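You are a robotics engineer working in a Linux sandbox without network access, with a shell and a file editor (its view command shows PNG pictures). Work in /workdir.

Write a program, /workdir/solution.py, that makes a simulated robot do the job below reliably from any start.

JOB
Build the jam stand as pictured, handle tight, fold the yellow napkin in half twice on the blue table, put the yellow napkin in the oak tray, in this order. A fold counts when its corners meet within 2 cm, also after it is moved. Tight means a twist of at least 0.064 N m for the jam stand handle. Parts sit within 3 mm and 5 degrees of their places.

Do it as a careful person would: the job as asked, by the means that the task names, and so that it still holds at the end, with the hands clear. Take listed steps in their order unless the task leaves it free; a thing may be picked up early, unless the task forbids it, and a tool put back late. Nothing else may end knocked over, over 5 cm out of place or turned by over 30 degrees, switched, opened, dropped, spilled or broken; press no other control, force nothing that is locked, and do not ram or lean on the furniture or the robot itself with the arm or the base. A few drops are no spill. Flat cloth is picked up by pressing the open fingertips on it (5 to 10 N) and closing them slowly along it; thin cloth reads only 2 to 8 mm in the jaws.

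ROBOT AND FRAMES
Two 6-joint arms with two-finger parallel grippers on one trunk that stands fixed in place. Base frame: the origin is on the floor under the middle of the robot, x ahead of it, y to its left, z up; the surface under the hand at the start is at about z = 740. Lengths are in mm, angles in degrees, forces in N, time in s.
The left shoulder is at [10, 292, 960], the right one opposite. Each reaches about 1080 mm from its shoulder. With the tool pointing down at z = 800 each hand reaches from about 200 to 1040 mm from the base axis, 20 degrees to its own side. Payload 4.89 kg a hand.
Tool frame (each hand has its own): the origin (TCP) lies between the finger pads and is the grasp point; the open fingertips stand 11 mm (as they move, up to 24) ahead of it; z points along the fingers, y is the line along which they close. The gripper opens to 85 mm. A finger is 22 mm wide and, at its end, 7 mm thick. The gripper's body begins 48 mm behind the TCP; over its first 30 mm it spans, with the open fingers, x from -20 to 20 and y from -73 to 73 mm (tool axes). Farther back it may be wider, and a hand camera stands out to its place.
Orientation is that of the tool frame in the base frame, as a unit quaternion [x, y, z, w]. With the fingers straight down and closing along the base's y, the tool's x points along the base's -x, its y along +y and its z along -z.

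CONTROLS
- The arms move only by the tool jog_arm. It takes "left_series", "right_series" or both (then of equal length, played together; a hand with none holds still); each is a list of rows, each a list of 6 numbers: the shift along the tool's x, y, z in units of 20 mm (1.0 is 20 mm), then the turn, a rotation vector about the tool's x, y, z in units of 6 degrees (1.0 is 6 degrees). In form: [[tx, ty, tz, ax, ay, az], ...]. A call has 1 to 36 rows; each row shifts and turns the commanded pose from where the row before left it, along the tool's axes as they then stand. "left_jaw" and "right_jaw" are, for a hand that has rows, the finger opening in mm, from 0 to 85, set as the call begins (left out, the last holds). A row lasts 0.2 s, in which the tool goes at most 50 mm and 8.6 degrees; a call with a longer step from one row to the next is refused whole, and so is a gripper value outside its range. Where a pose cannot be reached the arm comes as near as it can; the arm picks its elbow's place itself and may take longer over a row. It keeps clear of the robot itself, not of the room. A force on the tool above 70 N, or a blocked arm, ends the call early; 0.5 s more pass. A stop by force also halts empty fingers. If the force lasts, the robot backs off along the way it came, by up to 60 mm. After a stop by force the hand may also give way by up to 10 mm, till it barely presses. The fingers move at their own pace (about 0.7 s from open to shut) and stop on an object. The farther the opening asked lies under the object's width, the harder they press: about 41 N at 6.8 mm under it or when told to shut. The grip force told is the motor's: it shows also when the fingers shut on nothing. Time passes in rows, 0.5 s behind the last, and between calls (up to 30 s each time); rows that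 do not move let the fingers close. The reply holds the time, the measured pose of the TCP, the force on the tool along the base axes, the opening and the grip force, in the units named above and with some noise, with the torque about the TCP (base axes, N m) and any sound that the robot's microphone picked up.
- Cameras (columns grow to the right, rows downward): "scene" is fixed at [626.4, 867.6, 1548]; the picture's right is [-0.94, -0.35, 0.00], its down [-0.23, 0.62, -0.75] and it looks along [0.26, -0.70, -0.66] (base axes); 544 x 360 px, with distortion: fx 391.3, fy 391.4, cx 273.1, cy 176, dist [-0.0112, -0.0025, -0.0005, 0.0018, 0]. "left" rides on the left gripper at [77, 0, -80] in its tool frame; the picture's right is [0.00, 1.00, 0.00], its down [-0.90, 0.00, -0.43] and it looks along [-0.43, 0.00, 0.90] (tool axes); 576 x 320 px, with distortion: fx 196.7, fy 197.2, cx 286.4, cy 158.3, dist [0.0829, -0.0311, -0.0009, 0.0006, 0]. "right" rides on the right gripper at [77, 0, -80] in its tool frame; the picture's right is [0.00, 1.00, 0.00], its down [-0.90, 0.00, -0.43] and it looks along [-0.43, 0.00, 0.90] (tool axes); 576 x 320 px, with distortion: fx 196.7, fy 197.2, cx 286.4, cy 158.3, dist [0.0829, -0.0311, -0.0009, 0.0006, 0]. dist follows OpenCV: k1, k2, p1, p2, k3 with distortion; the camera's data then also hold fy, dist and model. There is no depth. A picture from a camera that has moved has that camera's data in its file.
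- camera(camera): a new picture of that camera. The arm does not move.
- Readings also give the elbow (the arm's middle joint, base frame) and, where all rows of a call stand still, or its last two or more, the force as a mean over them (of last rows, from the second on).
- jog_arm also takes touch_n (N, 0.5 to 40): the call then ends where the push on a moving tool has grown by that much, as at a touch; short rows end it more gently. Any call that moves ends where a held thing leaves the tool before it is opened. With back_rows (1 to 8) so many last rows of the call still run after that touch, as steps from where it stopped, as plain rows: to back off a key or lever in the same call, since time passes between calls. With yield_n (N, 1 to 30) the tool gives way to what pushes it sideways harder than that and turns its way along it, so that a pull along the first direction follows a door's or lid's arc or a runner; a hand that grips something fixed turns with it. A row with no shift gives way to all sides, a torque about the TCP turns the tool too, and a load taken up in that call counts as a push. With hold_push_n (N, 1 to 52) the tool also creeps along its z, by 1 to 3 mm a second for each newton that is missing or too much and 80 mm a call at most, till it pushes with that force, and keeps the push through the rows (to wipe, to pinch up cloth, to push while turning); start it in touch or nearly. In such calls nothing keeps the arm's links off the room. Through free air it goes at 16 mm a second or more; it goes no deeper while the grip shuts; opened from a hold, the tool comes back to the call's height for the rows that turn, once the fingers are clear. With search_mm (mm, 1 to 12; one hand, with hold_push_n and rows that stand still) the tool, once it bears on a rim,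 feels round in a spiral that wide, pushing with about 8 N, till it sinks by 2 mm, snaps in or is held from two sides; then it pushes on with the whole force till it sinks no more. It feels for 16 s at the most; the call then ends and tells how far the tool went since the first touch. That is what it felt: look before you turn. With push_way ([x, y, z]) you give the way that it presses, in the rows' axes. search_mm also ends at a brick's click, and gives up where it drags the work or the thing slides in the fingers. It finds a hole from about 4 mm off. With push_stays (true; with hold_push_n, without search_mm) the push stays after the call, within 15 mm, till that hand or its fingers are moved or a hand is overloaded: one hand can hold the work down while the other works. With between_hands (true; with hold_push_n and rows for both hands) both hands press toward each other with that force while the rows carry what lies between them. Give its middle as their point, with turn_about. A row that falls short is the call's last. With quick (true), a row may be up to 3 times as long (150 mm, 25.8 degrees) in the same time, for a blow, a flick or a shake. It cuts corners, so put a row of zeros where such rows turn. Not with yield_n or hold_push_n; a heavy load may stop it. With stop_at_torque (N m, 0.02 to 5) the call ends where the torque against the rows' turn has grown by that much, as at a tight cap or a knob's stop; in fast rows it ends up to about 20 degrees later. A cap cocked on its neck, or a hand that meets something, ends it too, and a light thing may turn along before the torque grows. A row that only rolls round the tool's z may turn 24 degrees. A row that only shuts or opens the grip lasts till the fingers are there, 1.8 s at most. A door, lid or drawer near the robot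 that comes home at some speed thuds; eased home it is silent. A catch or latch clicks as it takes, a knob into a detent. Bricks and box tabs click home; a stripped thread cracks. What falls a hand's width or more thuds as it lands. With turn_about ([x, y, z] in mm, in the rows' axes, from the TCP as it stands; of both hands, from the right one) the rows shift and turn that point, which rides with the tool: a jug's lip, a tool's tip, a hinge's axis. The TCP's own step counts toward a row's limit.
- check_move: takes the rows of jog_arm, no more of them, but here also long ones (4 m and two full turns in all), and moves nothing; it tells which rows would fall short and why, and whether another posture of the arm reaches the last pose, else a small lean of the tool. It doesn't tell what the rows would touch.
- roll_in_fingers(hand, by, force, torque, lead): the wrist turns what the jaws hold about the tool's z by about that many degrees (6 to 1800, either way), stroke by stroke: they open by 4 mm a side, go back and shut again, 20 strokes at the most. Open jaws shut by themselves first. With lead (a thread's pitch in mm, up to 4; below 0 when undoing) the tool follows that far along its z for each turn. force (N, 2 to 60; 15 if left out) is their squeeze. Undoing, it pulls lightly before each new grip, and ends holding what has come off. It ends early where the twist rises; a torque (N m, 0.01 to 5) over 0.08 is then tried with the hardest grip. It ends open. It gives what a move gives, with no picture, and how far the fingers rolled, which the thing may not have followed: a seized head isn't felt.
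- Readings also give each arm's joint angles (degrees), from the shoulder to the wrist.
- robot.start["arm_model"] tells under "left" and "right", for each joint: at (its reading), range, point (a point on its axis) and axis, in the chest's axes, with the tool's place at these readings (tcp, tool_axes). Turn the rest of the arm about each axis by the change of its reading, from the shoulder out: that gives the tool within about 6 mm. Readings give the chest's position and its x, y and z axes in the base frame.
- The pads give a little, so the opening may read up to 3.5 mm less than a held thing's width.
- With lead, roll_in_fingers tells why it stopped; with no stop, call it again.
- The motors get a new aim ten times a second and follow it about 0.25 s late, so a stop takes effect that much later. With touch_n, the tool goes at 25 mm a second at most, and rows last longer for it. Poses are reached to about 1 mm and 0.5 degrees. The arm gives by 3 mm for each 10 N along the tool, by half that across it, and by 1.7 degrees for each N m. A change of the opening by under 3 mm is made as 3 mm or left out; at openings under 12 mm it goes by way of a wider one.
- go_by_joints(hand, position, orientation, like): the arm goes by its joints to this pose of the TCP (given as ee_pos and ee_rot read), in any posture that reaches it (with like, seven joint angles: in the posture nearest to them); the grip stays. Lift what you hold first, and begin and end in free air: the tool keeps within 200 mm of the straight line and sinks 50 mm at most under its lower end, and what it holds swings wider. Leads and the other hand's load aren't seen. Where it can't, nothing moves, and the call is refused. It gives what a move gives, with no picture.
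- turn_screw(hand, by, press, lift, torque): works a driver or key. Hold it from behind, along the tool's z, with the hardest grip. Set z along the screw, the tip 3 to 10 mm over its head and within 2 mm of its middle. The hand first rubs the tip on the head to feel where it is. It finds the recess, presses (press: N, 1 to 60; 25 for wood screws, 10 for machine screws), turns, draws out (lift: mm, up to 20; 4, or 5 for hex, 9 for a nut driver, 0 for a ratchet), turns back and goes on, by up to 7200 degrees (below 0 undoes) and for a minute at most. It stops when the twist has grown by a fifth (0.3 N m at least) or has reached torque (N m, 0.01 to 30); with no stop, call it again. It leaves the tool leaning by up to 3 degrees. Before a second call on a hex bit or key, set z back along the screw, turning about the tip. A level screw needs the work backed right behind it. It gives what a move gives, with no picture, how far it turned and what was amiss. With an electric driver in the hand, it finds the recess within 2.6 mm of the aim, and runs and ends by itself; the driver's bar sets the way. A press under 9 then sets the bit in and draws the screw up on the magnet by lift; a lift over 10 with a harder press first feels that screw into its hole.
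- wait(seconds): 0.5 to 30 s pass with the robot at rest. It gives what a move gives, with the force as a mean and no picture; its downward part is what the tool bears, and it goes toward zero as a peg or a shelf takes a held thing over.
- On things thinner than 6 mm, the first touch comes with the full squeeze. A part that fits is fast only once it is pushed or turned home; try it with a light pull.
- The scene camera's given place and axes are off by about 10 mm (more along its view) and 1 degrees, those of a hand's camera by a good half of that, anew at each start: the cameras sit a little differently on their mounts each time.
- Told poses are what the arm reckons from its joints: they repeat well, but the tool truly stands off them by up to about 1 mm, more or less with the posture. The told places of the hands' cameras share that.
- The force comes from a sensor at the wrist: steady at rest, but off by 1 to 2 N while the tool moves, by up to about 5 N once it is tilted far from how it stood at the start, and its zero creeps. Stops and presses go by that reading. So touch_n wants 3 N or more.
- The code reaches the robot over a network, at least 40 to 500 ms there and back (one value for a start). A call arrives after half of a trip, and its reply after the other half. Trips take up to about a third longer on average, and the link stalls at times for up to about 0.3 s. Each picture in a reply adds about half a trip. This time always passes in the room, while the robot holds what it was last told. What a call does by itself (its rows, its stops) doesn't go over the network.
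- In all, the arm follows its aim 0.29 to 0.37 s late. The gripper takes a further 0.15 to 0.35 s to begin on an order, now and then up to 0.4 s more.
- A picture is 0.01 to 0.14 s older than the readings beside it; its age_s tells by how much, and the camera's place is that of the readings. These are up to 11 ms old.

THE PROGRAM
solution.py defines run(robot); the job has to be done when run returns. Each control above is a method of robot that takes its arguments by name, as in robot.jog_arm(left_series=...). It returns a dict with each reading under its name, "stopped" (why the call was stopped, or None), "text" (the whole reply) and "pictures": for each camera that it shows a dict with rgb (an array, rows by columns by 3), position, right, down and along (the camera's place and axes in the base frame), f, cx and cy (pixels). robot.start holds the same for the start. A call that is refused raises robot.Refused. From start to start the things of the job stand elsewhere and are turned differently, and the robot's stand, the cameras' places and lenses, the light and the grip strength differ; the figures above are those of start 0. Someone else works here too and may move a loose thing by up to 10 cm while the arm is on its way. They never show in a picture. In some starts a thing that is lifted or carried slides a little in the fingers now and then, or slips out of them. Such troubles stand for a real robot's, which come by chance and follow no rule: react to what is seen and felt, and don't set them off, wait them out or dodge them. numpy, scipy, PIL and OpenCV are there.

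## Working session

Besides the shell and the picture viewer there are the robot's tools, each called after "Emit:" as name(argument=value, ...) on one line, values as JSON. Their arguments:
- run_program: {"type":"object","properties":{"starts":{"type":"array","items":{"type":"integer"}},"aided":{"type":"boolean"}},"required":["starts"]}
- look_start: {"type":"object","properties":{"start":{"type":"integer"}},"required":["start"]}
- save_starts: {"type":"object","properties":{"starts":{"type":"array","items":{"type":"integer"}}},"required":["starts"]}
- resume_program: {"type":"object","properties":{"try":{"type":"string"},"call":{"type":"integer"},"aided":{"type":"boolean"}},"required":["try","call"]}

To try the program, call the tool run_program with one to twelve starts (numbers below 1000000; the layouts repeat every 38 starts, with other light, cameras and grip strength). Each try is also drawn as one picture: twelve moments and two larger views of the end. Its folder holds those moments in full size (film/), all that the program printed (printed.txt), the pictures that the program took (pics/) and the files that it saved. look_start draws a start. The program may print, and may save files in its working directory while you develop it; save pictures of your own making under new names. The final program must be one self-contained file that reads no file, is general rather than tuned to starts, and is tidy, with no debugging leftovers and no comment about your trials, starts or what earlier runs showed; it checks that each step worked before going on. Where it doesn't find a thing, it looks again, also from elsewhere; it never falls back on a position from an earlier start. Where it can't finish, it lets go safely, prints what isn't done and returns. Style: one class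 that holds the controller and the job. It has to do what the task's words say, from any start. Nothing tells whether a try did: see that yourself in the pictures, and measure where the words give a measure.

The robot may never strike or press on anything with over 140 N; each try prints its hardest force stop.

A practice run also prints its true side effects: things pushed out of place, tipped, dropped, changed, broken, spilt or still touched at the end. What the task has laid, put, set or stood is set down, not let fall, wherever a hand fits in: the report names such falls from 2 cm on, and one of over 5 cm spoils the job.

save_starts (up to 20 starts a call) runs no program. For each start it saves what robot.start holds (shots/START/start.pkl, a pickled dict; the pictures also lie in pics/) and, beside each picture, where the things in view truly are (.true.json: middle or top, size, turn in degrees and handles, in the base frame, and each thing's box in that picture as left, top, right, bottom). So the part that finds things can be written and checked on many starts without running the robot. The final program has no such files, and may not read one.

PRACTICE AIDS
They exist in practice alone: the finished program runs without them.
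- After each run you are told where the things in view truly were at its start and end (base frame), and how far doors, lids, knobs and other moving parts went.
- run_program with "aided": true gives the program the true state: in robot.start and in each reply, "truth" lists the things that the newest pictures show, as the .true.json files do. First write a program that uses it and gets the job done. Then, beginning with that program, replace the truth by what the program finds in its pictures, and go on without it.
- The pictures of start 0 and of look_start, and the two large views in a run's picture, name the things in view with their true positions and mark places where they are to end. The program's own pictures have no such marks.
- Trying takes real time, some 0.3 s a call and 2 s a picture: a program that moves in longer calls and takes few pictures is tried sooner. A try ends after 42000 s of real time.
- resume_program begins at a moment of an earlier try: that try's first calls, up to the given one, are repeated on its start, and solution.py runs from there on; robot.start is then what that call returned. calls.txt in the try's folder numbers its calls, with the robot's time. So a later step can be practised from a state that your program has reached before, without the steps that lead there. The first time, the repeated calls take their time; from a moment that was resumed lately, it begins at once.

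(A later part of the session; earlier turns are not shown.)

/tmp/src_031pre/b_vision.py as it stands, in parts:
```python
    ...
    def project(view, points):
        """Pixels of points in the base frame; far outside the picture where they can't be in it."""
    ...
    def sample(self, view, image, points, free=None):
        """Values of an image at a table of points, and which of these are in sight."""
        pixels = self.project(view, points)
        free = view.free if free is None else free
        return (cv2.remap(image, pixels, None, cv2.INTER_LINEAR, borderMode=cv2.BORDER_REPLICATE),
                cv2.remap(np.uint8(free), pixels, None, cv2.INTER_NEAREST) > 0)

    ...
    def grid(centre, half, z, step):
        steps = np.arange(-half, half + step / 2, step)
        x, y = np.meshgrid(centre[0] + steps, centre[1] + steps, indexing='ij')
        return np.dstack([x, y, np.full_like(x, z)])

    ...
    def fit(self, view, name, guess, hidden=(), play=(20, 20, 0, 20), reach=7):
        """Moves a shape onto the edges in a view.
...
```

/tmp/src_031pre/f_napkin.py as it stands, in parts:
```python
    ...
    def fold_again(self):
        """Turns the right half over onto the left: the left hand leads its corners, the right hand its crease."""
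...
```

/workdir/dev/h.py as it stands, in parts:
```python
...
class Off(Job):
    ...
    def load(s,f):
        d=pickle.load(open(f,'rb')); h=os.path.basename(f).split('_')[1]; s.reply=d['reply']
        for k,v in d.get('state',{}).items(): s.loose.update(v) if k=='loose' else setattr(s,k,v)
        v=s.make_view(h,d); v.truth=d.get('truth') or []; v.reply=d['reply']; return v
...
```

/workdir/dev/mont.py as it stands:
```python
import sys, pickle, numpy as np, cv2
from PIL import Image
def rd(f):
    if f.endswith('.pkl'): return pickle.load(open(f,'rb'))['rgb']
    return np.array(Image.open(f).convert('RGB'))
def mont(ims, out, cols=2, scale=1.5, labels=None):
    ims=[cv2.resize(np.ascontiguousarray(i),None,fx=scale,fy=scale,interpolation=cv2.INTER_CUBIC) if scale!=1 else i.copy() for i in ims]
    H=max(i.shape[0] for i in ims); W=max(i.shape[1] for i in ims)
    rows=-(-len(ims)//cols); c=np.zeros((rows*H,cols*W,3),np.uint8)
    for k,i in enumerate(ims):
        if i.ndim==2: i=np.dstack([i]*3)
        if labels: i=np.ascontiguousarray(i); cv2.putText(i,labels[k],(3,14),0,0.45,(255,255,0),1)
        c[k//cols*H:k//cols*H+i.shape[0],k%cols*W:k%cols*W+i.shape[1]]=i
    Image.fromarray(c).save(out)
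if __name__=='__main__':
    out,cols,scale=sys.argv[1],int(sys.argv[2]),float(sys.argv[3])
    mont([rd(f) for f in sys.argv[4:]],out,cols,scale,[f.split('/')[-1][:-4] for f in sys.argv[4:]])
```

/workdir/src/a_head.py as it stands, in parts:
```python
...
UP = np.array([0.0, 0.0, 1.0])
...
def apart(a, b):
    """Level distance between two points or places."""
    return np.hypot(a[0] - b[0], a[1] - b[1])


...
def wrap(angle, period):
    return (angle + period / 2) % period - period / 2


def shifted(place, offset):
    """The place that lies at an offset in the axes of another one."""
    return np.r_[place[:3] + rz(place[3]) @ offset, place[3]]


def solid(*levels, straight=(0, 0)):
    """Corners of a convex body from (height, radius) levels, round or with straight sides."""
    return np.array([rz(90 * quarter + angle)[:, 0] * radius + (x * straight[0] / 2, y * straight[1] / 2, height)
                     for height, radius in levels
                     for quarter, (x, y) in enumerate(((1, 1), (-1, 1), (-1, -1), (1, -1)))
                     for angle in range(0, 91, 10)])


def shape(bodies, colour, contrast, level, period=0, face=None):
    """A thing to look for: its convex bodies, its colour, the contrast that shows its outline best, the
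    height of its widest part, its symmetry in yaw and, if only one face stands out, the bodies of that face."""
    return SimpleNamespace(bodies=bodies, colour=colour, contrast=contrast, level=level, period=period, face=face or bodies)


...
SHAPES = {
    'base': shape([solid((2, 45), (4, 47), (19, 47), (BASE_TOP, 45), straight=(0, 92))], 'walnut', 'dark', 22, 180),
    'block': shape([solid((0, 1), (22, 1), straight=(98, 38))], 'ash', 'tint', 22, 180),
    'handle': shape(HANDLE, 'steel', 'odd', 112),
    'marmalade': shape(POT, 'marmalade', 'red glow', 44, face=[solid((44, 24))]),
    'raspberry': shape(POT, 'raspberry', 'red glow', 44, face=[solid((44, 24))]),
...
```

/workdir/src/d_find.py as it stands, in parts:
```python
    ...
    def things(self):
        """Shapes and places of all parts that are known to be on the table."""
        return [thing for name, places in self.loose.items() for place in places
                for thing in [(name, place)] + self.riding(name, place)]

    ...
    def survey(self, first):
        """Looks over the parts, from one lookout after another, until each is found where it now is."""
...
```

View /workdir/view/a.png

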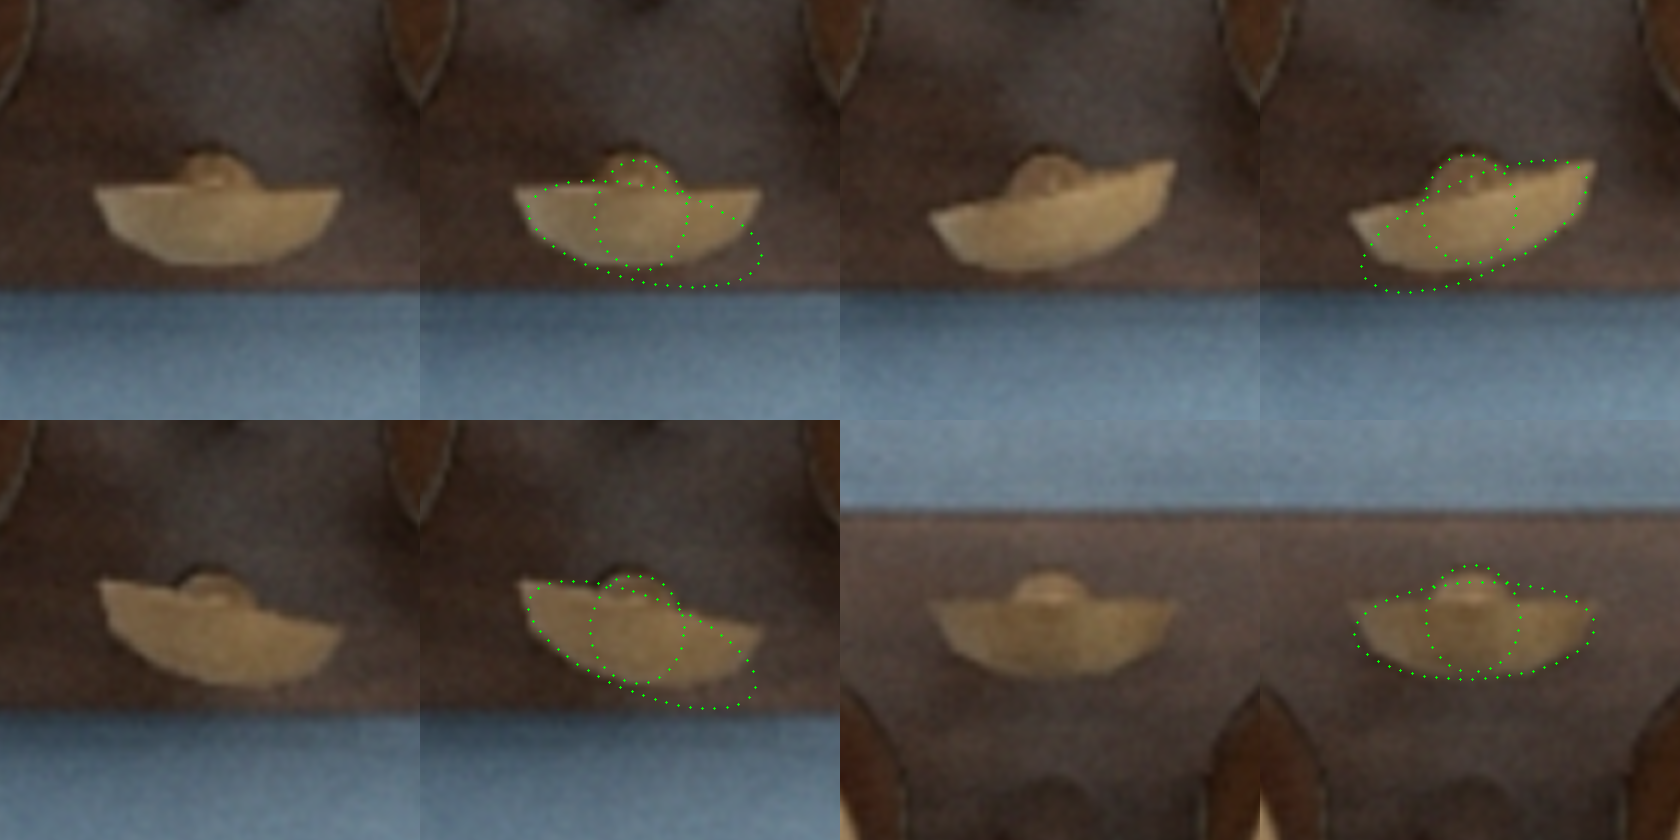

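```bash
cd /workdir; for d in runs/029_start*; do echo "== $d"; grep -A2 "LOOK.*look_at_napkin" $d/log.txt | grep -E "NAP|CLOTH" | sed -e 's/array//g' -e 's/np.//' | awk 'NR>0' | cut -c1-125 | head -6 | paste - - | awk '{$1=$1};1' | cut -c1-200; done
```

```text
== runs/029_start111
NAP spread 361 AD 2 BC 8 [[587, 205, 739], [586, -154, 741], [587, -156, 733], [587, 203, 738]] 762.0 CLOTH (([682.8, 24.8, 742. ]), 0.0, ([160.6, 350. ]), True_)
NAP spread 5 AD 2 BC 2 [[585, 200, 738], [582, 199, 738], [580, 200, 739], [584, 198, 737]] 757.0 CLOTH (([683.5, 115.4, 742. ]), 0.0, ([159.1, 174.2]), False_)
NAP spread 5 AD 2 BC 2 [[585, 200, 738], [582, 199, 738], [580, 200, 739], [584, 198, 737]] 757.0 CLOTH (([683.5, 115.4, 742. ]), 0.0, ([159.1, 174.2]), False_)
== runs/029_start18
NAP spread 360 AD 2 BC 8 [[584, 204, 737], [586, -155, 741], [586, -156, 733], [584, 202, 736]] 763.0 CLOTH (([679. , 21.9, 742. ]), 0.0, ([157.6, 350. ]), True_)
NAP spread 11 AD 1 BC 2 [[581, 205, 735], [581, 194, 737], [579, 195, 737], [581, 204, 735]] 756.0 CLOTH None
NAP spread 11 AD 1 BC 2 [[581, 205, 735], [581, 194, 737], [579, 195, 737], [581, 204, 735]] 756.0 CLOTH None
== runs/029_start25
NAP spread 360 AD 2 BC 8 [[587, 205, 739], [585, -153, 740], [586, -155, 732], [586, 203, 738]] 762.0 CLOTH (([681.2, 23.1, 742. ]), 0.0, ([159.1, 348.5]), True_)
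NAP spread 13 AD 2 BC 3 [[585, 206, 738], [581, 195, 738], [578, 195, 739], [584, 204, 737]] 757.0 CLOTH (([681.2, 116.6, 742. ]), 0.0, ([159.1, 177.3]), True_)
NAP spread 11 AD 2 BC 2 [[980, 518, 747], [972, 517, 748], [971, 518, 750], [981, 519, 746]] 760.0 CLOTH (([900.3, 422.1, 748. ]), 4.5, ([173.8, 177.1]), True_)
== runs/029_start26
NAP spread 360 AD 2 BC 7 [[587, 205, 739], [585, -154, 740], [586, -155, 733], [586, 203, 738]] 762.0 CLOTH (([682., 23., 742.]), 0.0, ([160.6, 348.5]), True_)
NAP spread 11 AD 2 BC 1 [[584, 206, 738], [581, 196, 738], [580, 196, 739], [584, 204, 737]] 756.0 CLOTH (([681.2, 115.8, 742. ]), 0.0, ([159.1, 175.8]), True_)
NAP spread 13 AD 2 BC 1 [[1026, 483, 747], [1014, 486, 748], [1014, 486, 749], [1027, 484, 746]] 761.0 CLOTH (([916.3, 421.2, 748. ]), -16.2, ([175.5, 178.2]), True_)
== runs/029_start27
NAP spread 360 AD 2 BC 8 [[585, 206, 738], [584, -152, 740], [585, -154, 732], [585, 204, 737]] 761.0 CLOTH (([680.2, 23.7, 742. ]), 0.0, ([159.1, 351.5]), True_)
NAP spread 9 AD 2 BC 4 [[584, 201, 737], [577, 196, 735], [577, 199, 737], [583, 200, 736]] 763.0 CLOTH (([682.4, 114.4, 742. ]), 0.6, ([163.2, 175.9]), True_)
NAP spread 8 AD 1 BC 4 [[1016, 503, 747], [1009, 504, 748], [1011, 502, 751], [1017, 503, 746]] 760.0 CLOTH (([929.9, 411.2, 748. ]), 1.9, ([174.2, 178. ]), True_)
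== runs/029_start28
NAP spread 360 AD 2 BC 8 [[587, 205, 739], [585, -153, 740], [587, -155, 733], [587, 203, 738]] 762.0 CLOTH (([682., 24., 742.]), 0.0, ([160.6, 350. ]), True_)
NAP spread 12 AD 3 BC 3 [[586, 209, 738], [581, 198, 738], [580, 200, 740], [586, 206, 737]] 756.0 CLOTH (([681.2, 116. , 742. ]), 0.0, ([159.1, 177.3]), True_)
NAP spread 11 AD 1 BC 2 [[1003, 473, 747], [993, 475, 748], [993, 475, 750], [1003, 473, 746]] 760.0 CLOTH (([896.4, 408.2, 748. ]), -13.3, ([173. , 177.1]), False_)
== runs/029_start29
NAP spread 361 AD 3 BC 4 [[587, 205, 739], [587, -153, 741], [588, -156, 738], [586, 202, 738]] 762.0 CLOTH (([682. , 25.5, 742. ]), 0.0, ([160.6, 350. ]), True_)
NAP spread 10 AD 2 BC 3 [[586, 208, 738], [582, 199, 738], [581, 202, 739], [585, 206, 737]] 762.0 CLOTH (([681. , 115.4, 742. ]), -0.7, ([158.6, 177.4]), True_)
NAP spread 9 AD 1 BC 1 [[952, 538, 746], [943, 537, 747], [943, 538, 748], [951, 539, 746]] 760.0 CLOTH (([869.9, 441. , 748. ]), 5.1, ([173.4, 177. ]), False_)
== runs/029_start30
NAP spread 360 AD 2 BC 8 [[584, 204, 737], [584, -154, 740], [585, -156, 732], [584, 202, 736]] 761.0 CLOTH (([679.5, 22.7, 742. ]), 0.0, ([157.6, 350. ]), True_)
NAP spread 12 AD 2 BC 1 [[583, 207, 736], [578, 196, 736], [578, 197, 737], [583, 205, 735]] 756.0 CLOTH (([679.5, 115.5, 742. ]), 0.0, ([157.6, 178.8]), True_)
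NAP spread 13 AD 2 BC 3 [[1023, 464, 747], [1012, 468, 748], [1013, 468, 751], [1024, 465, 746]] 761.0 CLOTH (([915.6, 401.2, 748. ]), -15.2, ([175.3, 178. ]), False_)
== runs/029_start31
NAP spread 360 AD 2 BC 6 [[586, 204, 738], [586, -154, 740], [587, -156, 734], [586, 202, 737]] 763.0 CLOTH (([681.2, 24.8, 742. ]), 0.0, ([159.1, 350. ]), True_)
NAP spread 11 AD 2 BC 3 [[586, 209, 737], [579, 201, 736], [579, 203, 738], [585, 207, 736]] 756.0 CLOTH (([679.9, 114. , 742. ]), -1.9, ([157.8, 175.7]), True_)
NAP spread 8 AD 1 BC 1 [[956, 482, 746], [949, 482, 748], [949, 482, 749], [955, 482, 746]] 766.0 CLOTH (([873.4, 385.4, 748. ]), 4.5, ([171.1, 179.4]), False_)
== runs/029_start32
NAP spread 360 AD 2 BC 8 [[586, 204, 738], [585, -154, 740], [586, -156, 732], [585, 202, 737]] 762.0 CLOTH (([680.2, 22.4, 742. ]), 0.0, ([159.1, 350. ]), True_)
NAP spread 13 AD 3 BC 2 [[585, 208, 737], [579, 197, 737], [578, 198, 738], [584, 205, 736]] 757.0 CLOTH (([679.9, 116. , 742. ]), -0.6, ([158.4, 176.2]), True_)
NAP spread 10 AD 4 BC 1 [[882, 503, 746], [872, 505, 747], [873, 505, 748], [879, 505, 746]] 760.0 CLOTH (([795.4, 411. , 748. ]), 3.0, ([176.8, 177.8]), False_)
== runs/029_start33
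NAP spread 360 AD 2 BC 7 [[587, 204, 739], [585, -154, 740], [586, -156, 733], [586, 203, 738]] 762.0 CLOTH (([682. , 24.5, 742. ]), 0.0, ([160.6, 353. ]), True_)
NAP spread 7 AD 2 BC 3 [[585, 204, 738], [581, 200, 737], [579, 200, 739], [585, 202, 737]] 756.0 CLOTH (([682. , 115.2, 742. ]), 0.0, ([160.6, 177.3]), True_)
NAP spread 7 AD 2 BC 2 [[997, 512, 747], [991, 513, 747], [992, 513, 749], [998, 513, 746]] 760.0 CLOTH (([906.6, 427.2, 748. ]), -2.6, ([175. , 179.5]), True_)
== runs/029_start58
NAP spread 360 AD 2 BC 7 [[587, 205, 738], [586, -153, 740], [587, -155, 733], [586, 203, 738]] 762.0 CLOTH (([681.5, 24.9, 742. ]), 0.0, ([160.6, 353. ]), True_)
NAP spread 13 AD 2 BC 3 [[587, 213, 738], [581, 202, 737], [580, 204, 739], [586, 211, 737]] 756.0 CLOTH (([679.3, 119.1, 742. ]), -1.9, ([157.8, 177.6]), True_)
NAP spread 12 AD 1 BC 1 [[983, 473, 747], [974, 478, 748], [974, 478, 749], [984, 473, 746]] 761.0 CLOTH (([868.8, 422.4, 748. ]), -20.5, ([175.1, 177.9]), False_)
```

```bash
cd /workdir; for d in runs/031_start*; do echo "$d $(grep -A1 "LOOK.*look_at_napkin<fold" $d/log.txt | grep CLOTH | sed -e 's/array//g' -e 's/np.//' -e 's/CLOTH//' | tr -d '\n' | tr -s ' ') $(grep -E "^[0-9]+ L.* take_at_edge<fold_again" $d/log.txt | tail -1 | cut -d' ' -f5-13) $(grep -E "^[0-9]+ L [0-9.]+ fold_again" $d/log.txt | sed -n 2p | cut -d' ' -f5-11)"; done; cd dev; cat > _t.py <<'E'
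from h import *
from mont import mont
ims=[];names=[]
for s in range(1000,1012):
    f=sorted(glob.glob(f'../runs/031_start{s}/p*look_at_napkin-fold_again.pkl'))[0]
    j=Off(); v=j.load(f)
    top,_=j.sample(v,v.rgb,j.grid((680,115),115,742,0.6)[::-1,::-1])
    ims.append(top.astype(np.uint8)); names.append(str(s))
mont(ims,'../view/a.png',4,1,names)
E
python _t.py
```

```text
runs/031_start1000  (([681. , 25.6, 742. ]), 0.0, ([157.6, 350. ]), True_) (([684.3, 118.8, 742. ]), 2.6, ([166.7, 174.2]), True_) [575.3, -137.5, 750.9] F [0.97, -2.34, -0.64] w 2.0 [577.5, 184.7, 763.1] F [-1.4, -3.0, -1.3]
runs/031_start1001  (([682.5, 24.7, 742. ]), 0.0, ([160.6, 351.5]), True_) (([681.8, 112.4, 742. ]), 0.0, ([159.1, 175.8]), True_) [576.6, -138.0, 751.2] F [-0.29, 2.74, 0.71] w 2.0 [574.8, 185.9, 763.8] F [-2.6, 1.9, 0.6]
runs/031_start1002  (([680.2, 25.8, 742. ]), 0.0, ([159.1, 350. ]), True_) (([681.8, 115.7, 742. ]), 0.0, ([162.1, 175.8]), True_) [576.3, -136.2, 751.3] F [1.76, 3.64, -0.58] w 2.1 [573.4, 186.2, 762.4] F [-1.0, 3.8, -1.2]
runs/031_start1003  (([681.8, 25.2, 742. ]), 0.0, ([159.1, 348.5]), True_) (([679.6, 117.4, 742. ]), -2.4, ([157.1, 177.9]), True_) [576.5, -136.4, 751.0] F [3.18, -0.35, 2.13] w 2.0 [574.2, 184.2, 763.5] F [0.8, -0.6, 1.6]
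runs/031_start1004  (([681.5, 26.2, 742. ]), 0.0, ([160.6, 351.5]), True_) (([681.5, 114.6, 742. ]), 0.0, ([160.6, 177.3]), True_) [575.6, -136.4, 751.1] F [1.18, 0.06, 1.37] w 2.1 [575.0, 187.7, 762.2] F [-1.6, -0.4, 1.2]
runs/031_start1005  (([681.2, 26. , 742. ]), 0.0, ([159.1, 350. ]), True_) (([680.2, 117.6, 742. ]), -0.7, ([156.9, 177.9]), True_) [575.4, -136.3, 751.7] F [0.32, -2.56, 0.75] w 1.9 [576.5, 186.5, 760.8] F [-1.8, -3.0, 0.5]
runs/031_start1006  (([681.2, 23.4, 742. ]), 0.0, ([159.1, 351.5]), True_) (([680.6, 116.7, 742. ]), -1.2, ([158.1, 177.9]), True_) [575.7, -140.0, 750.9] F [4.22, 0.66, 0.14] w 2.0 [574.2, 184.7, 762.8] F [1.6, -0.3, -0.2]
runs/031_start1007  (([680.8, 22.6, 742. ]), 0.0, ([159.1, 350. ]), True_) (([681. , 114.9, 742. ]), 0.6, ([158.8, 176.7]), True_) [576.3, -141.7, 751.1] F [3.44, -2.12, 2.23] w 2.0 [573.8, 183.3, 762.8] F [0.5, -3.4, 2.2]
runs/031_start1008  (([680.2, 22.8, 742. ]), 0.0, ([159.1, 348.5]), True_) (([679.6, 115.7, 742. ]), -1.2, ([158.1, 177.2]), True_) [575.2, -138.8, 751.4] F [3.93, 1.56, -1.24] w 1.9 [573.8, 183.7, 762.0] F [2.5, 0.8, -1.8]
runs/031_start1009  (([681.2, 25.1, 742. ]), 0.0, ([159.1, 351.5]), True_) (([680.8, 117.8, 742. ]), -0.6, ([158.2, 177.8]), True_) [575.9, -138.2, 751.3] F [4.8, 1.02, 0.68] w 2.0 [576.6, 186.6, 763.4] F [2.3, -0.1, 0.3]
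runs/031_start1010  (([679.5, 24.3, 742. ]), 0.0, ([157.6, 350. ]), True_) (([679.6, 116.3, 742. ]), -1.4, ([158.1, 178.1]), True_) [575.9, -137.9, 751.9] F [0.58, -1.71, 1.88] w 2.1 [573.7, 184.6, 761.7] F [-2.6, -2.1, 1.7]
runs/031_start1011  (([680.2, 23.8, 742. ]), 0.0, ([159.1, 350. ]), True_) (([681.8, 117. , 742. ]), 1.8, ([163.3, 174.5]), True_) [576.3, -138.6, 752.1] F [1.66, -2.65, 0.06] w 1.9 [574.0, 186.0, 762.4] F [-0.8, -3.4, -0.8]
```

View /workdir/view/a.png

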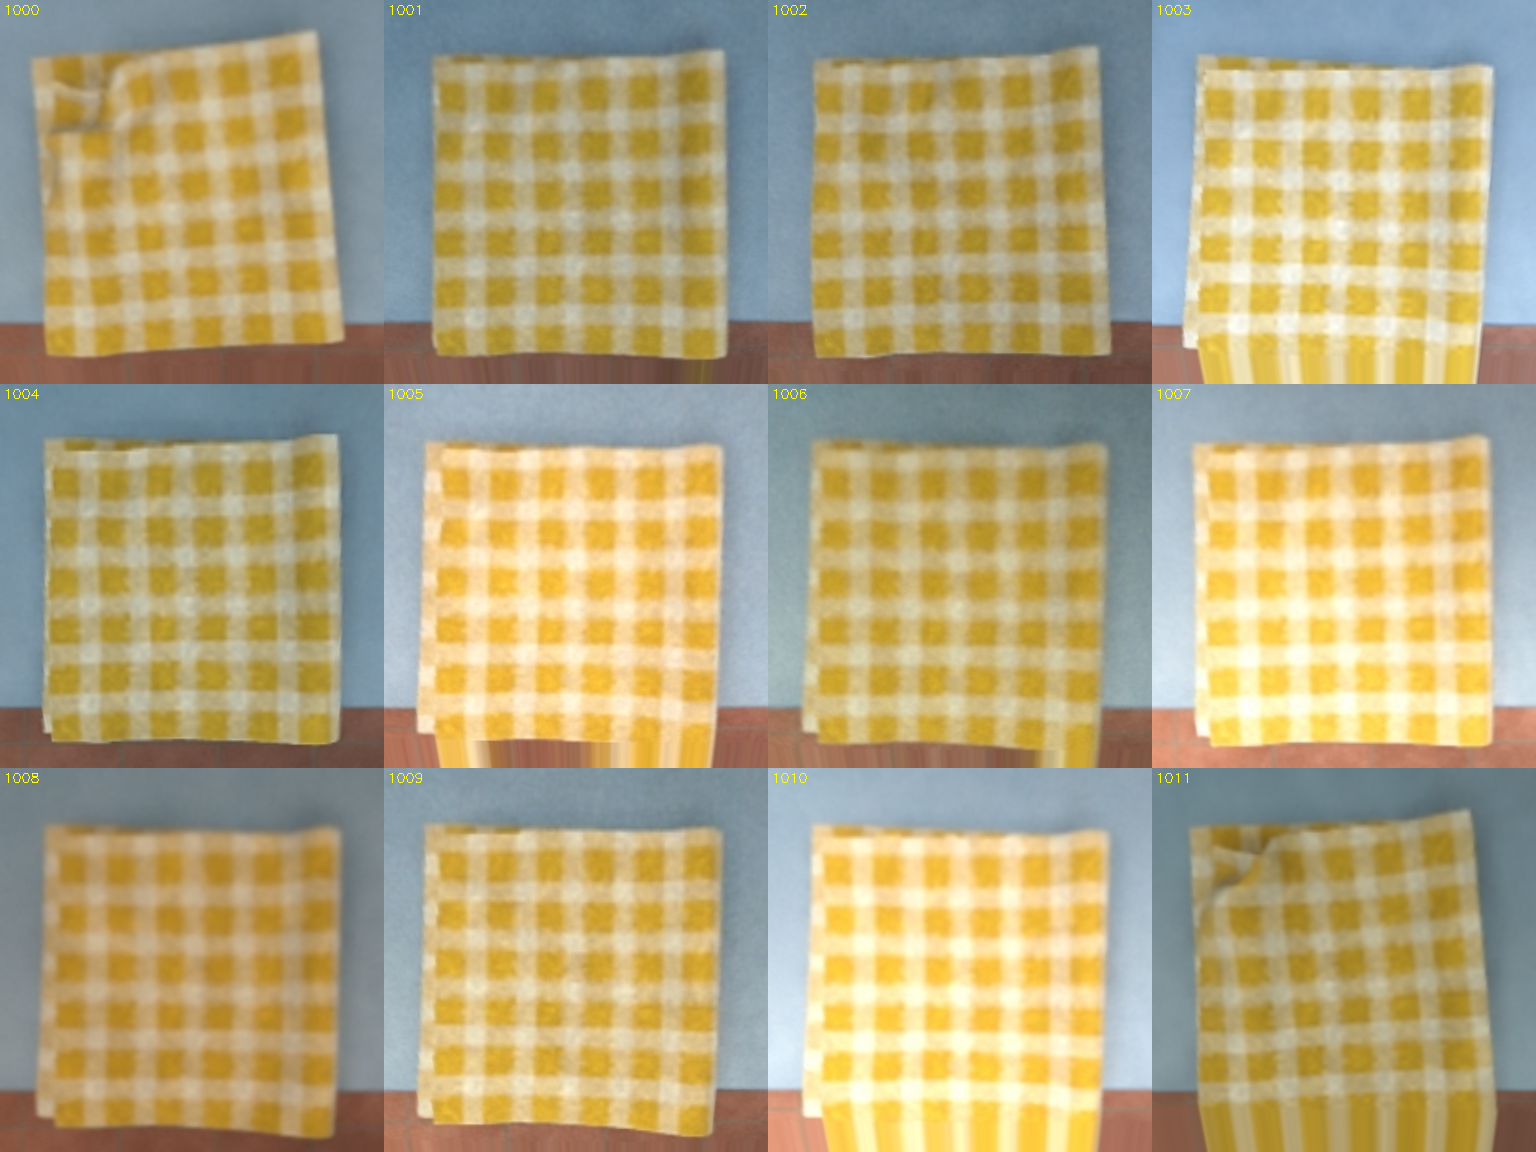

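```bash
cd /workdir/dev; cat > _t.py <<'E'
from h import *
from mont import mont
ims=[];names=[]
for s in (1003,1010):
  for f in sorted(glob.glob(f'../runs/031_start{s}/p*look_at_napkin*.pkl'))[:3]:
    j=Off(); v=j.load(f)
    ims.append(cv2.resize(v.rgb.astype(np.uint8)[:,100:480],None,fx=1.5,fy=1.5,interpolation=cv2.INTER_CUBIC)); names.append(f[8:30])
mont(ims,'../view/a.png',3,1,names)
E
python _t.py; grep -E "take_at_edge<lay" ../runs/031_start10*/log.txt | grep -E " w [0-9]\.[0-9] " | awk 'NR%2==0' | cut -d/ -f3- | cut -c1-140
```

```text
031_start1000/log.txt:185 L 464.3 take_at_edge<lay_in_tray [576.2, 187.5, 752.2] F [-0.78, -1.89, 2.86] w 2.9 38.8  
031_start1001/log.txt:183 L 522.1 take_at_edge<lay_in_tray [575.5, 183.9, 752.9] F [-0.75, 2.31, 3.85] w 3.2 36.0  
031_start1002/log.txt:236 L 652.6 take_at_edge<lay_in_tray [575.8, 187.7, 752.7] F [0.57, 4.43, 2.16] w 2.8 44.3  
031_start1003/log.txt:205 L 566.8 take_at_edge<lay_in_tray [576.2, 192.7, 753.2] F [2.95, -0.49, 5.6] w 2.8 40.2  
031_start1004/log.txt:181 L 458.4 take_at_edge<lay_in_tray [576.2, 185.5, 753.1] F [0.1, 0.52, 4.81] w 3.2 37.2  
031_start1005/log.txt:179 L 452.8 take_at_edge<lay_in_tray [576.0, 190.9, 752.6] F [-0.53, -2.83, 5.92] w 2.9 42.0  
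031_start1006/log.txt:179 L 466.2 take_at_edge<lay_in_tray [575.3, 190.0, 752.8] F [2.58, 0.52, 4.84] w 2.8 38.1  
031_start1007/log.txt:186 L 509.5 take_at_edge<lay_in_tray [575.9, 184.2, 753.6] F [1.75, -2.15, 6.24] w 3.2 34.2  
031_start1008/log.txt:197 L 490.9 take_at_edge<lay_in_tray [576.3, 190.2, 752.5] F [3.27, 1.43, 2.63] w 2.9 44.8  
031_start1009/log.txt:183 L 497.6 take_at_edge<lay_in_tray [576.3, 191.1, 753.2] F [3.56, 0.74, 3.09] w 2.7 37.4  
031_start1010/log.txt:206 L 532.9 take_at_edge<lay_in_tray [574.9, 188.6, 752.2] F [-1.37, -2.03, 3.98] w 2.8 39.8  
031_start1011/log.txt:179 L 460.3 take_at_edge<lay_in_tray [575.9, 185.5, 753.5] F [-0.85, -2.06, 1.99] w 2.9 37.4  
```

View /workdir/view/a.png

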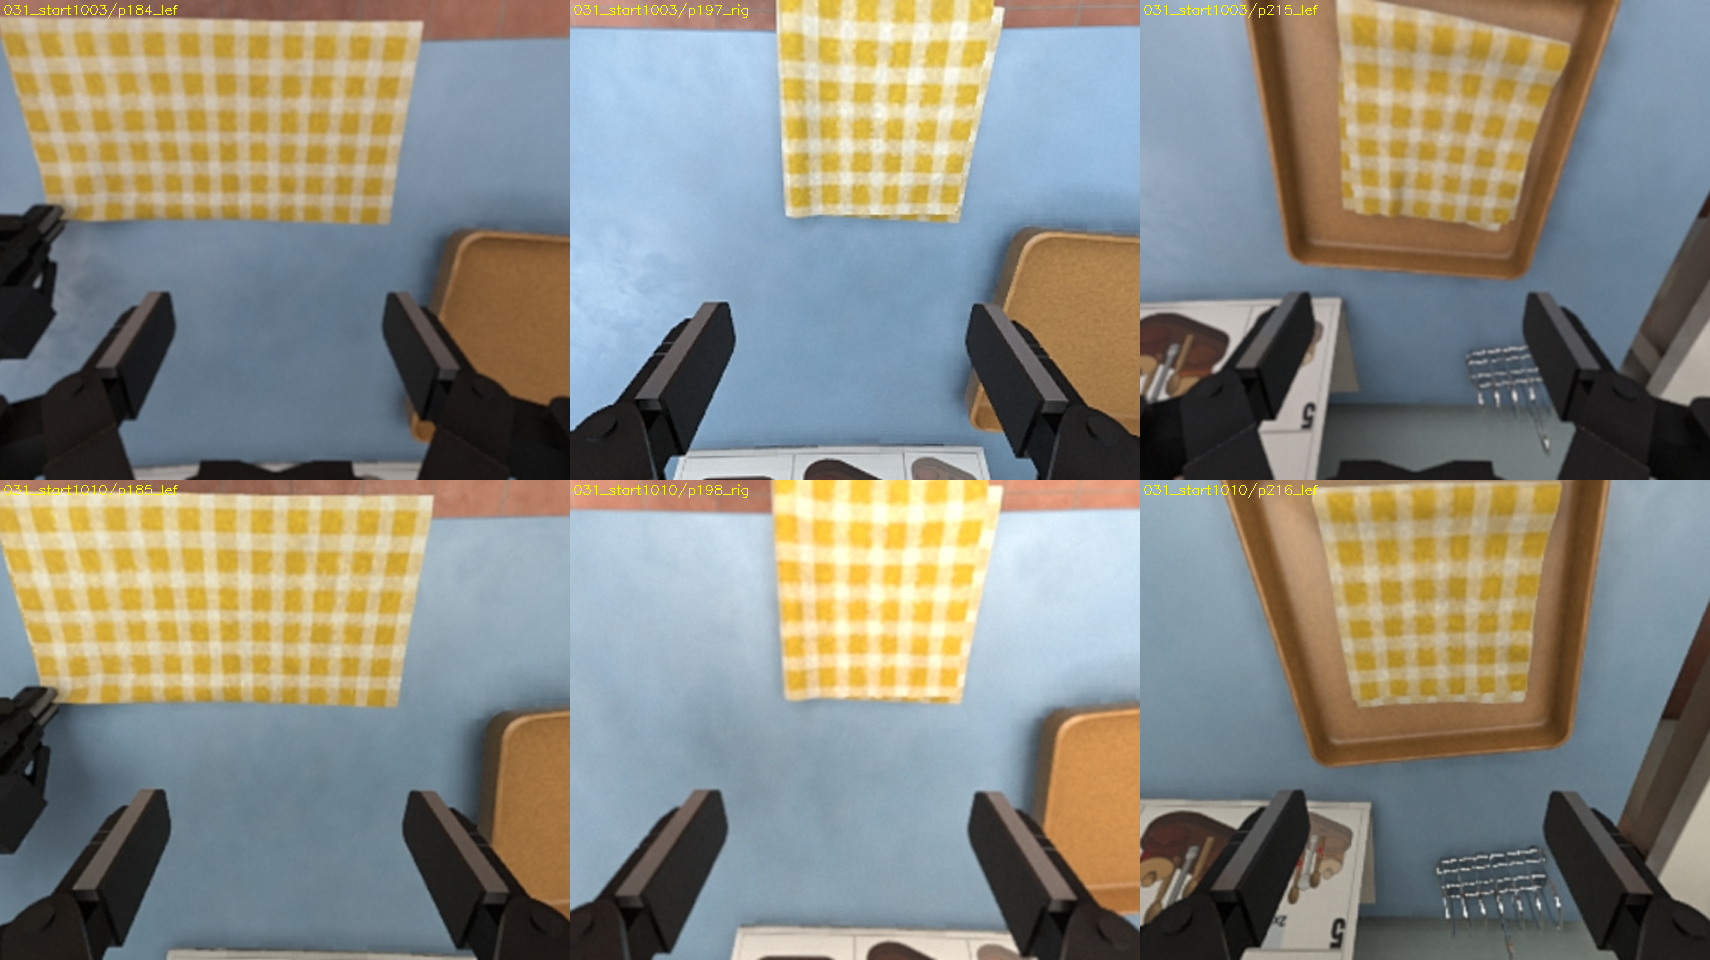

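```bash
cd /workdir/dev; cat > v28.py <<'E'
from h import *
from mont import mont
data=[]
for f in sorted(glob.glob('../runs/03[01]_start*/p*straighten*.pkl')):
    j=Off(); v=j.load(f); base=j.loose['base'][0]
    due=min((shifted(base,(s*32,0,6)) for s in (1,-1)),key=lambda d:apart(d,v.eye))
    T=[t for t in v.truth if t['name']=='jam spoon' and apart(t['centre'],due)<6]
    data.append((f,j,v,due,T[0] if T else None))
print(len(data))
def model(x0,t,w,r1,r2):
    bowl=solid(*[(99 - 17 * np.cos(a), np.sin(a)) for a in np.linspace(0, np.pi, 9)])
    bowl[:,0]=x0+t*np.maximum(bowl[:,0],0); bowl[:,1]*=w
    return [solid((0, 4.5), (3, r1), (62, r1), (84, r2)),bowl]
def ev(par,show=False):
    b=model(*par); SHAPES['spoon']=shape(b,'beech','glow',99,360); ms=[];es=[]
    for f,j,v,due,T in data:
        if T and T.get('tilt',0)>3: continue
        g=due.copy()
        if T: g[3]=T['yaw']+90
        pl,s,m=j.fit(v,'spoon',g,play=(10,10,0,60)); ms.append(m)
        if T: es.append(np.r_[pl[:2]-due[:2],wrap(pl[3]-T['yaw']-90,360)])
    es=np.array(es); print(par,'match %.2f min %.2f'%(np.mean(ms),np.percentile(ms,10)),np.median(es,0),np.percentile(abs(es),90,axis=0),flush=True)
if __name__=='__main__':
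  for par in [(-1.5,7.5,12,6,4.5),(-2.5,7.5,12,6,4.5),(-0.5,7.5,12,6,4.5),(-1.5,8.5,12,6,4.5),(-1.5,6.5,12,6,4.5),(-1.5,7.5,12.6,6,4.5),(-1.5,7.5,12,5,4.5),(-1.5,7.5,12,5.5,3.5),(-2.5,7.5,12.4,5.5,3.5)]: ev(par)
E
time python v28.py
```

```text
44
(-1.5, 7.5, 12, 6, 4.5) match 0.73 min 0.62 [-1.93  0.15  0.12] [2.47 1.13 0.66]
(-2.5, 7.5, 12, 6, 4.5) match 0.82 min 0.66 [-0.91  0.25  0.16] [1.47 0.94 0.58]
(-0.5, 7.5, 12, 6, 4.5) match 0.69 min 0.53 [-2.69  0.31  0.14] [ 3.95  1.85 14.59]
(-1.5, 8.5, 12, 6, 4.5) match 0.70 min 0.56 [-2.17  0.32  0.03] [2.74 1.05 0.72]
(-1.5, 6.5, 12, 6, 4.5) match 0.72 min 0.55 [-1.64  0.16  0.26] [2.27 1.33 1.04]
(-1.5, 7.5, 12.6, 6, 4.5) match 0.73 min 0.54 [-2.06  0.19  0.07] [2.58 1.41 0.77]
(-1.5, 7.5, 12, 5, 4.5) match 0.82 min 0.70 [-1.91  0.11  0.17] [2.47 1.07 0.79]
(-1.5, 7.5, 12, 5.5, 3.5) match 0.77 min 0.63 [-1.92  0.14  0.06] [2.48 1.08 0.76]
(-2.5, 7.5, 12.4, 5.5, 3.5) match 0.84 min 0.68 [-1.01  0.11  0.08] [1.56 0.81 0.82]
real	0m12.358s
user	0m7.368s
sys	0m0.844s
```

```bash
cd /workdir/dev; cat > _t.py <<'E'
from v28 import *
for par in [(-3.5,7.5,12,6,4.5),(-3.5,7,12,6,4.5),(-3.5,7.5,12,5.5,4.5),(-3.5,7.5,12.3,5.5,4),(-4,7.5,12,5.5,4.5),(-3.5,8,12,5.5,4.5),(-3.5,7.5,12,5,4.5),(-3.75,7.5,12.3,6,3.5)]: ev(par)
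ims=[]
for s in (1001,1004,1008):
  fs=sorted(glob.glob(f'../runs/031_start{s}/p*.pkl'))
  k=[i for i,f in enumerate(fs) if 'straighten' in f][0]
  for f in (fs[k-2],fs[k+1],fs[k+3]):
    j=Off(); v=j.load(f); pl=[p for n,p in j.things() if n=='spoon']
    c=j.project(v,(pl[-1][:3]+70*UP)[None])[0]; a,b=int(c[0]),int(c[1])
    im=cv2.resize(v.rgb.astype(np.uint8),None,fx=3,fy=3,interpolation=cv2.INTER_CUBIC)
    a=min(max(a,80),490);b=min(max(b,70),250)
    ims.append(im[(b-70)*3:(b+70)*3,(a-80)*3:(a+80)*3])
mont(ims,'../view/a.png',3,1)
E
python _t.py
```

```text
44
(-3.5, 7.5, 12, 6, 4.5) match 0.84 min 0.56 [-0.2   0.07 -0.03] [0.73 1.05 0.54]
(-3.5, 7, 12, 6, 4.5) match 0.84 min 0.52 [-0.09  0.03  0.06] [0.93 0.95 0.64]
(-3.5, 7.5, 12, 5.5, 4.5) match 0.82 min 0.57 [-0.14  0.07  0.08] [0.73 1.07 0.6 ]
(-3.5, 7.5, 12.3, 5.5, 4) match 0.84 min 0.63 [-0.19  0.13  0.04] [1.1  1.21 0.77]
(-4, 7.5, 12, 5.5, 4.5) match 0.80 min 0.58 [0.3  0.02 0.07] [0.98 1.14 0.63]
(-3.5, 8, 12, 5.5, 4.5) match 0.83 min 0.57 [-0.14  0.15  0.08] [1.2  1.26 0.92]
(-3.5, 7.5, 12, 5, 4.5) match 0.78 min 0.57 [-0.08  0.12  0.15] [0.74 1.06 0.67]
(-3.75, 7.5, 12.3, 6, 3.5) match 0.85 min 0.60 [-0.02  0.02 -0.07] [0.91 1.16 0.64]
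```

View /workdir/view/a.png

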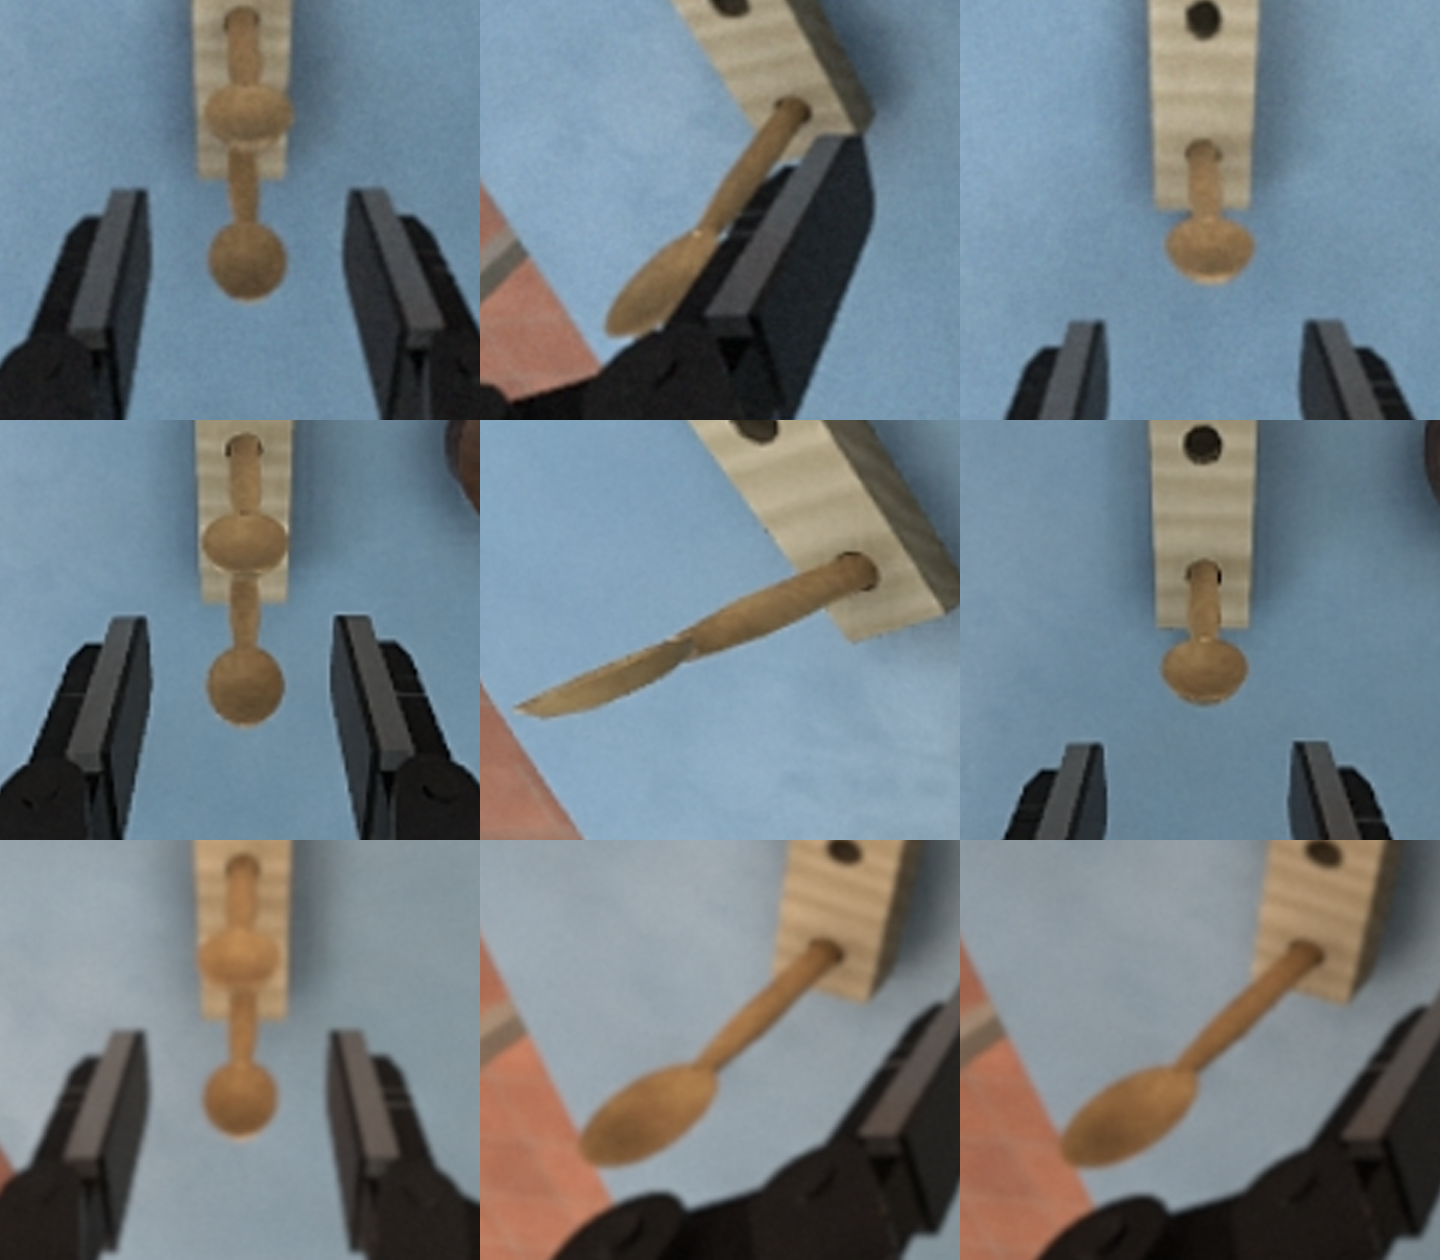

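```bash
cd /workdir/dev; cat > _t.py <<'E'
from h import *
data=[]
for s in range(1000,1012):
  fs=sorted(glob.glob(f'../runs/031_start{s}/p*survey.pkl'))
  for f in fs[3:8:2]:
    j=Off(); v=j.load(f)
    if j.loose['block']: data.append((j,v,[shifted(j.loose['block'][0],r[1]) for r in j.riders['block']]))
def model(levels):
    bowl=solid(*[(99 - 17 * np.cos(a), np.sin(a)) for a in np.linspace(0, np.pi, 9)])
    bowl[:,0]=-3.6+7.4*np.maximum(bowl[:,0],0); bowl[:,1]*=12.2
    return [solid(*levels),bowl]
for lv in [((0,4.5),(3,6),(62,6),(84,4.5)),((0,4.5),(45,6),(62,5.7),(84,3.7)),((0,4.5),(55,6),(84,3.5)),((0,5),(40,6),(84,3.5)),((0,5),(30,6),(55,6),(84,3.5)),((0,5),(50,5.5),(84,3.5)),((0,5.5),(50,5.5),(84,3.5)),((0,5),(50,5),(84,3.5)),((0,4.5),(50,5.5),(84,3))]:
    SHAPES['spoon']=shape(model(lv),'beech','glow',99,360); r=[]
    for j,v,ps in data:
        for p in ps:
            pl,s,m=j.fit(v,'spoon',p,play=(10,10,0,1))
            if s>0.6: r.append(m)
    print(lv,len(r),round(np.mean(r),3))
E
python _t.py; grep -h "grip<take_lying<fit" ../runs/030_start*/log.txt | cut -c1-120
```

```text
((0, 4.5), (3, 6), (62, 6), (84, 4.5)) 48 0.544
((0, 4.5), (45, 6), (62, 5.7), (84, 3.7)) 49 0.572
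((0, 4.5), (55, 6), (84, 3.5)) 48 0.569
((0, 5), (40, 6), (84, 3.5)) 46 0.558
((0, 5), (30, 6), (55, 6), (84, 3.5)) 48 0.553
((0, 5), (50, 5.5), (84, 3.5)) 48 0.56
((0, 5.5), (50, 5.5), (84, 3.5)) 48 0.548
((0, 5), (50, 5), (84, 3.5)) 48 0.561
((0, 4.5), (50, 5.5), (84, 3)) 46 0.564
202 R 530.7 grip<take_lying<fit_part [819.0, -416.3, 764.6] F [-0.65, -0.45, 0.81] w 12.1 33.5  
215 R 568.7 grip<take_lying<fit_part [819.0, -379.9, 766.8] F [-1.53, -0.58, 0.51] w 8.3 34.4  
168 R 451.2 grip<take_lying<fit_part [691.9, -534.3, 769.2] F [0.37, -0.2, 3.74] w 8.1 43.8  
181 R 496.4 grip<take_lying<fit_part [693.6, -536.4, 766.7] F [0.87, -0.6, 1.93] w 9.2 44.2  
167 R 455.3 grip<take_lying<fit_part [901.5, -469.9, 763.8] F [-0.16, 0.1, 1.3] w 11.6 32.2  
180 R 495.6 grip<take_lying<fit_part [899.9, -480.4, 766.2] F [-0.21, -0.63, 0.68] w 8.8 32.4  
```

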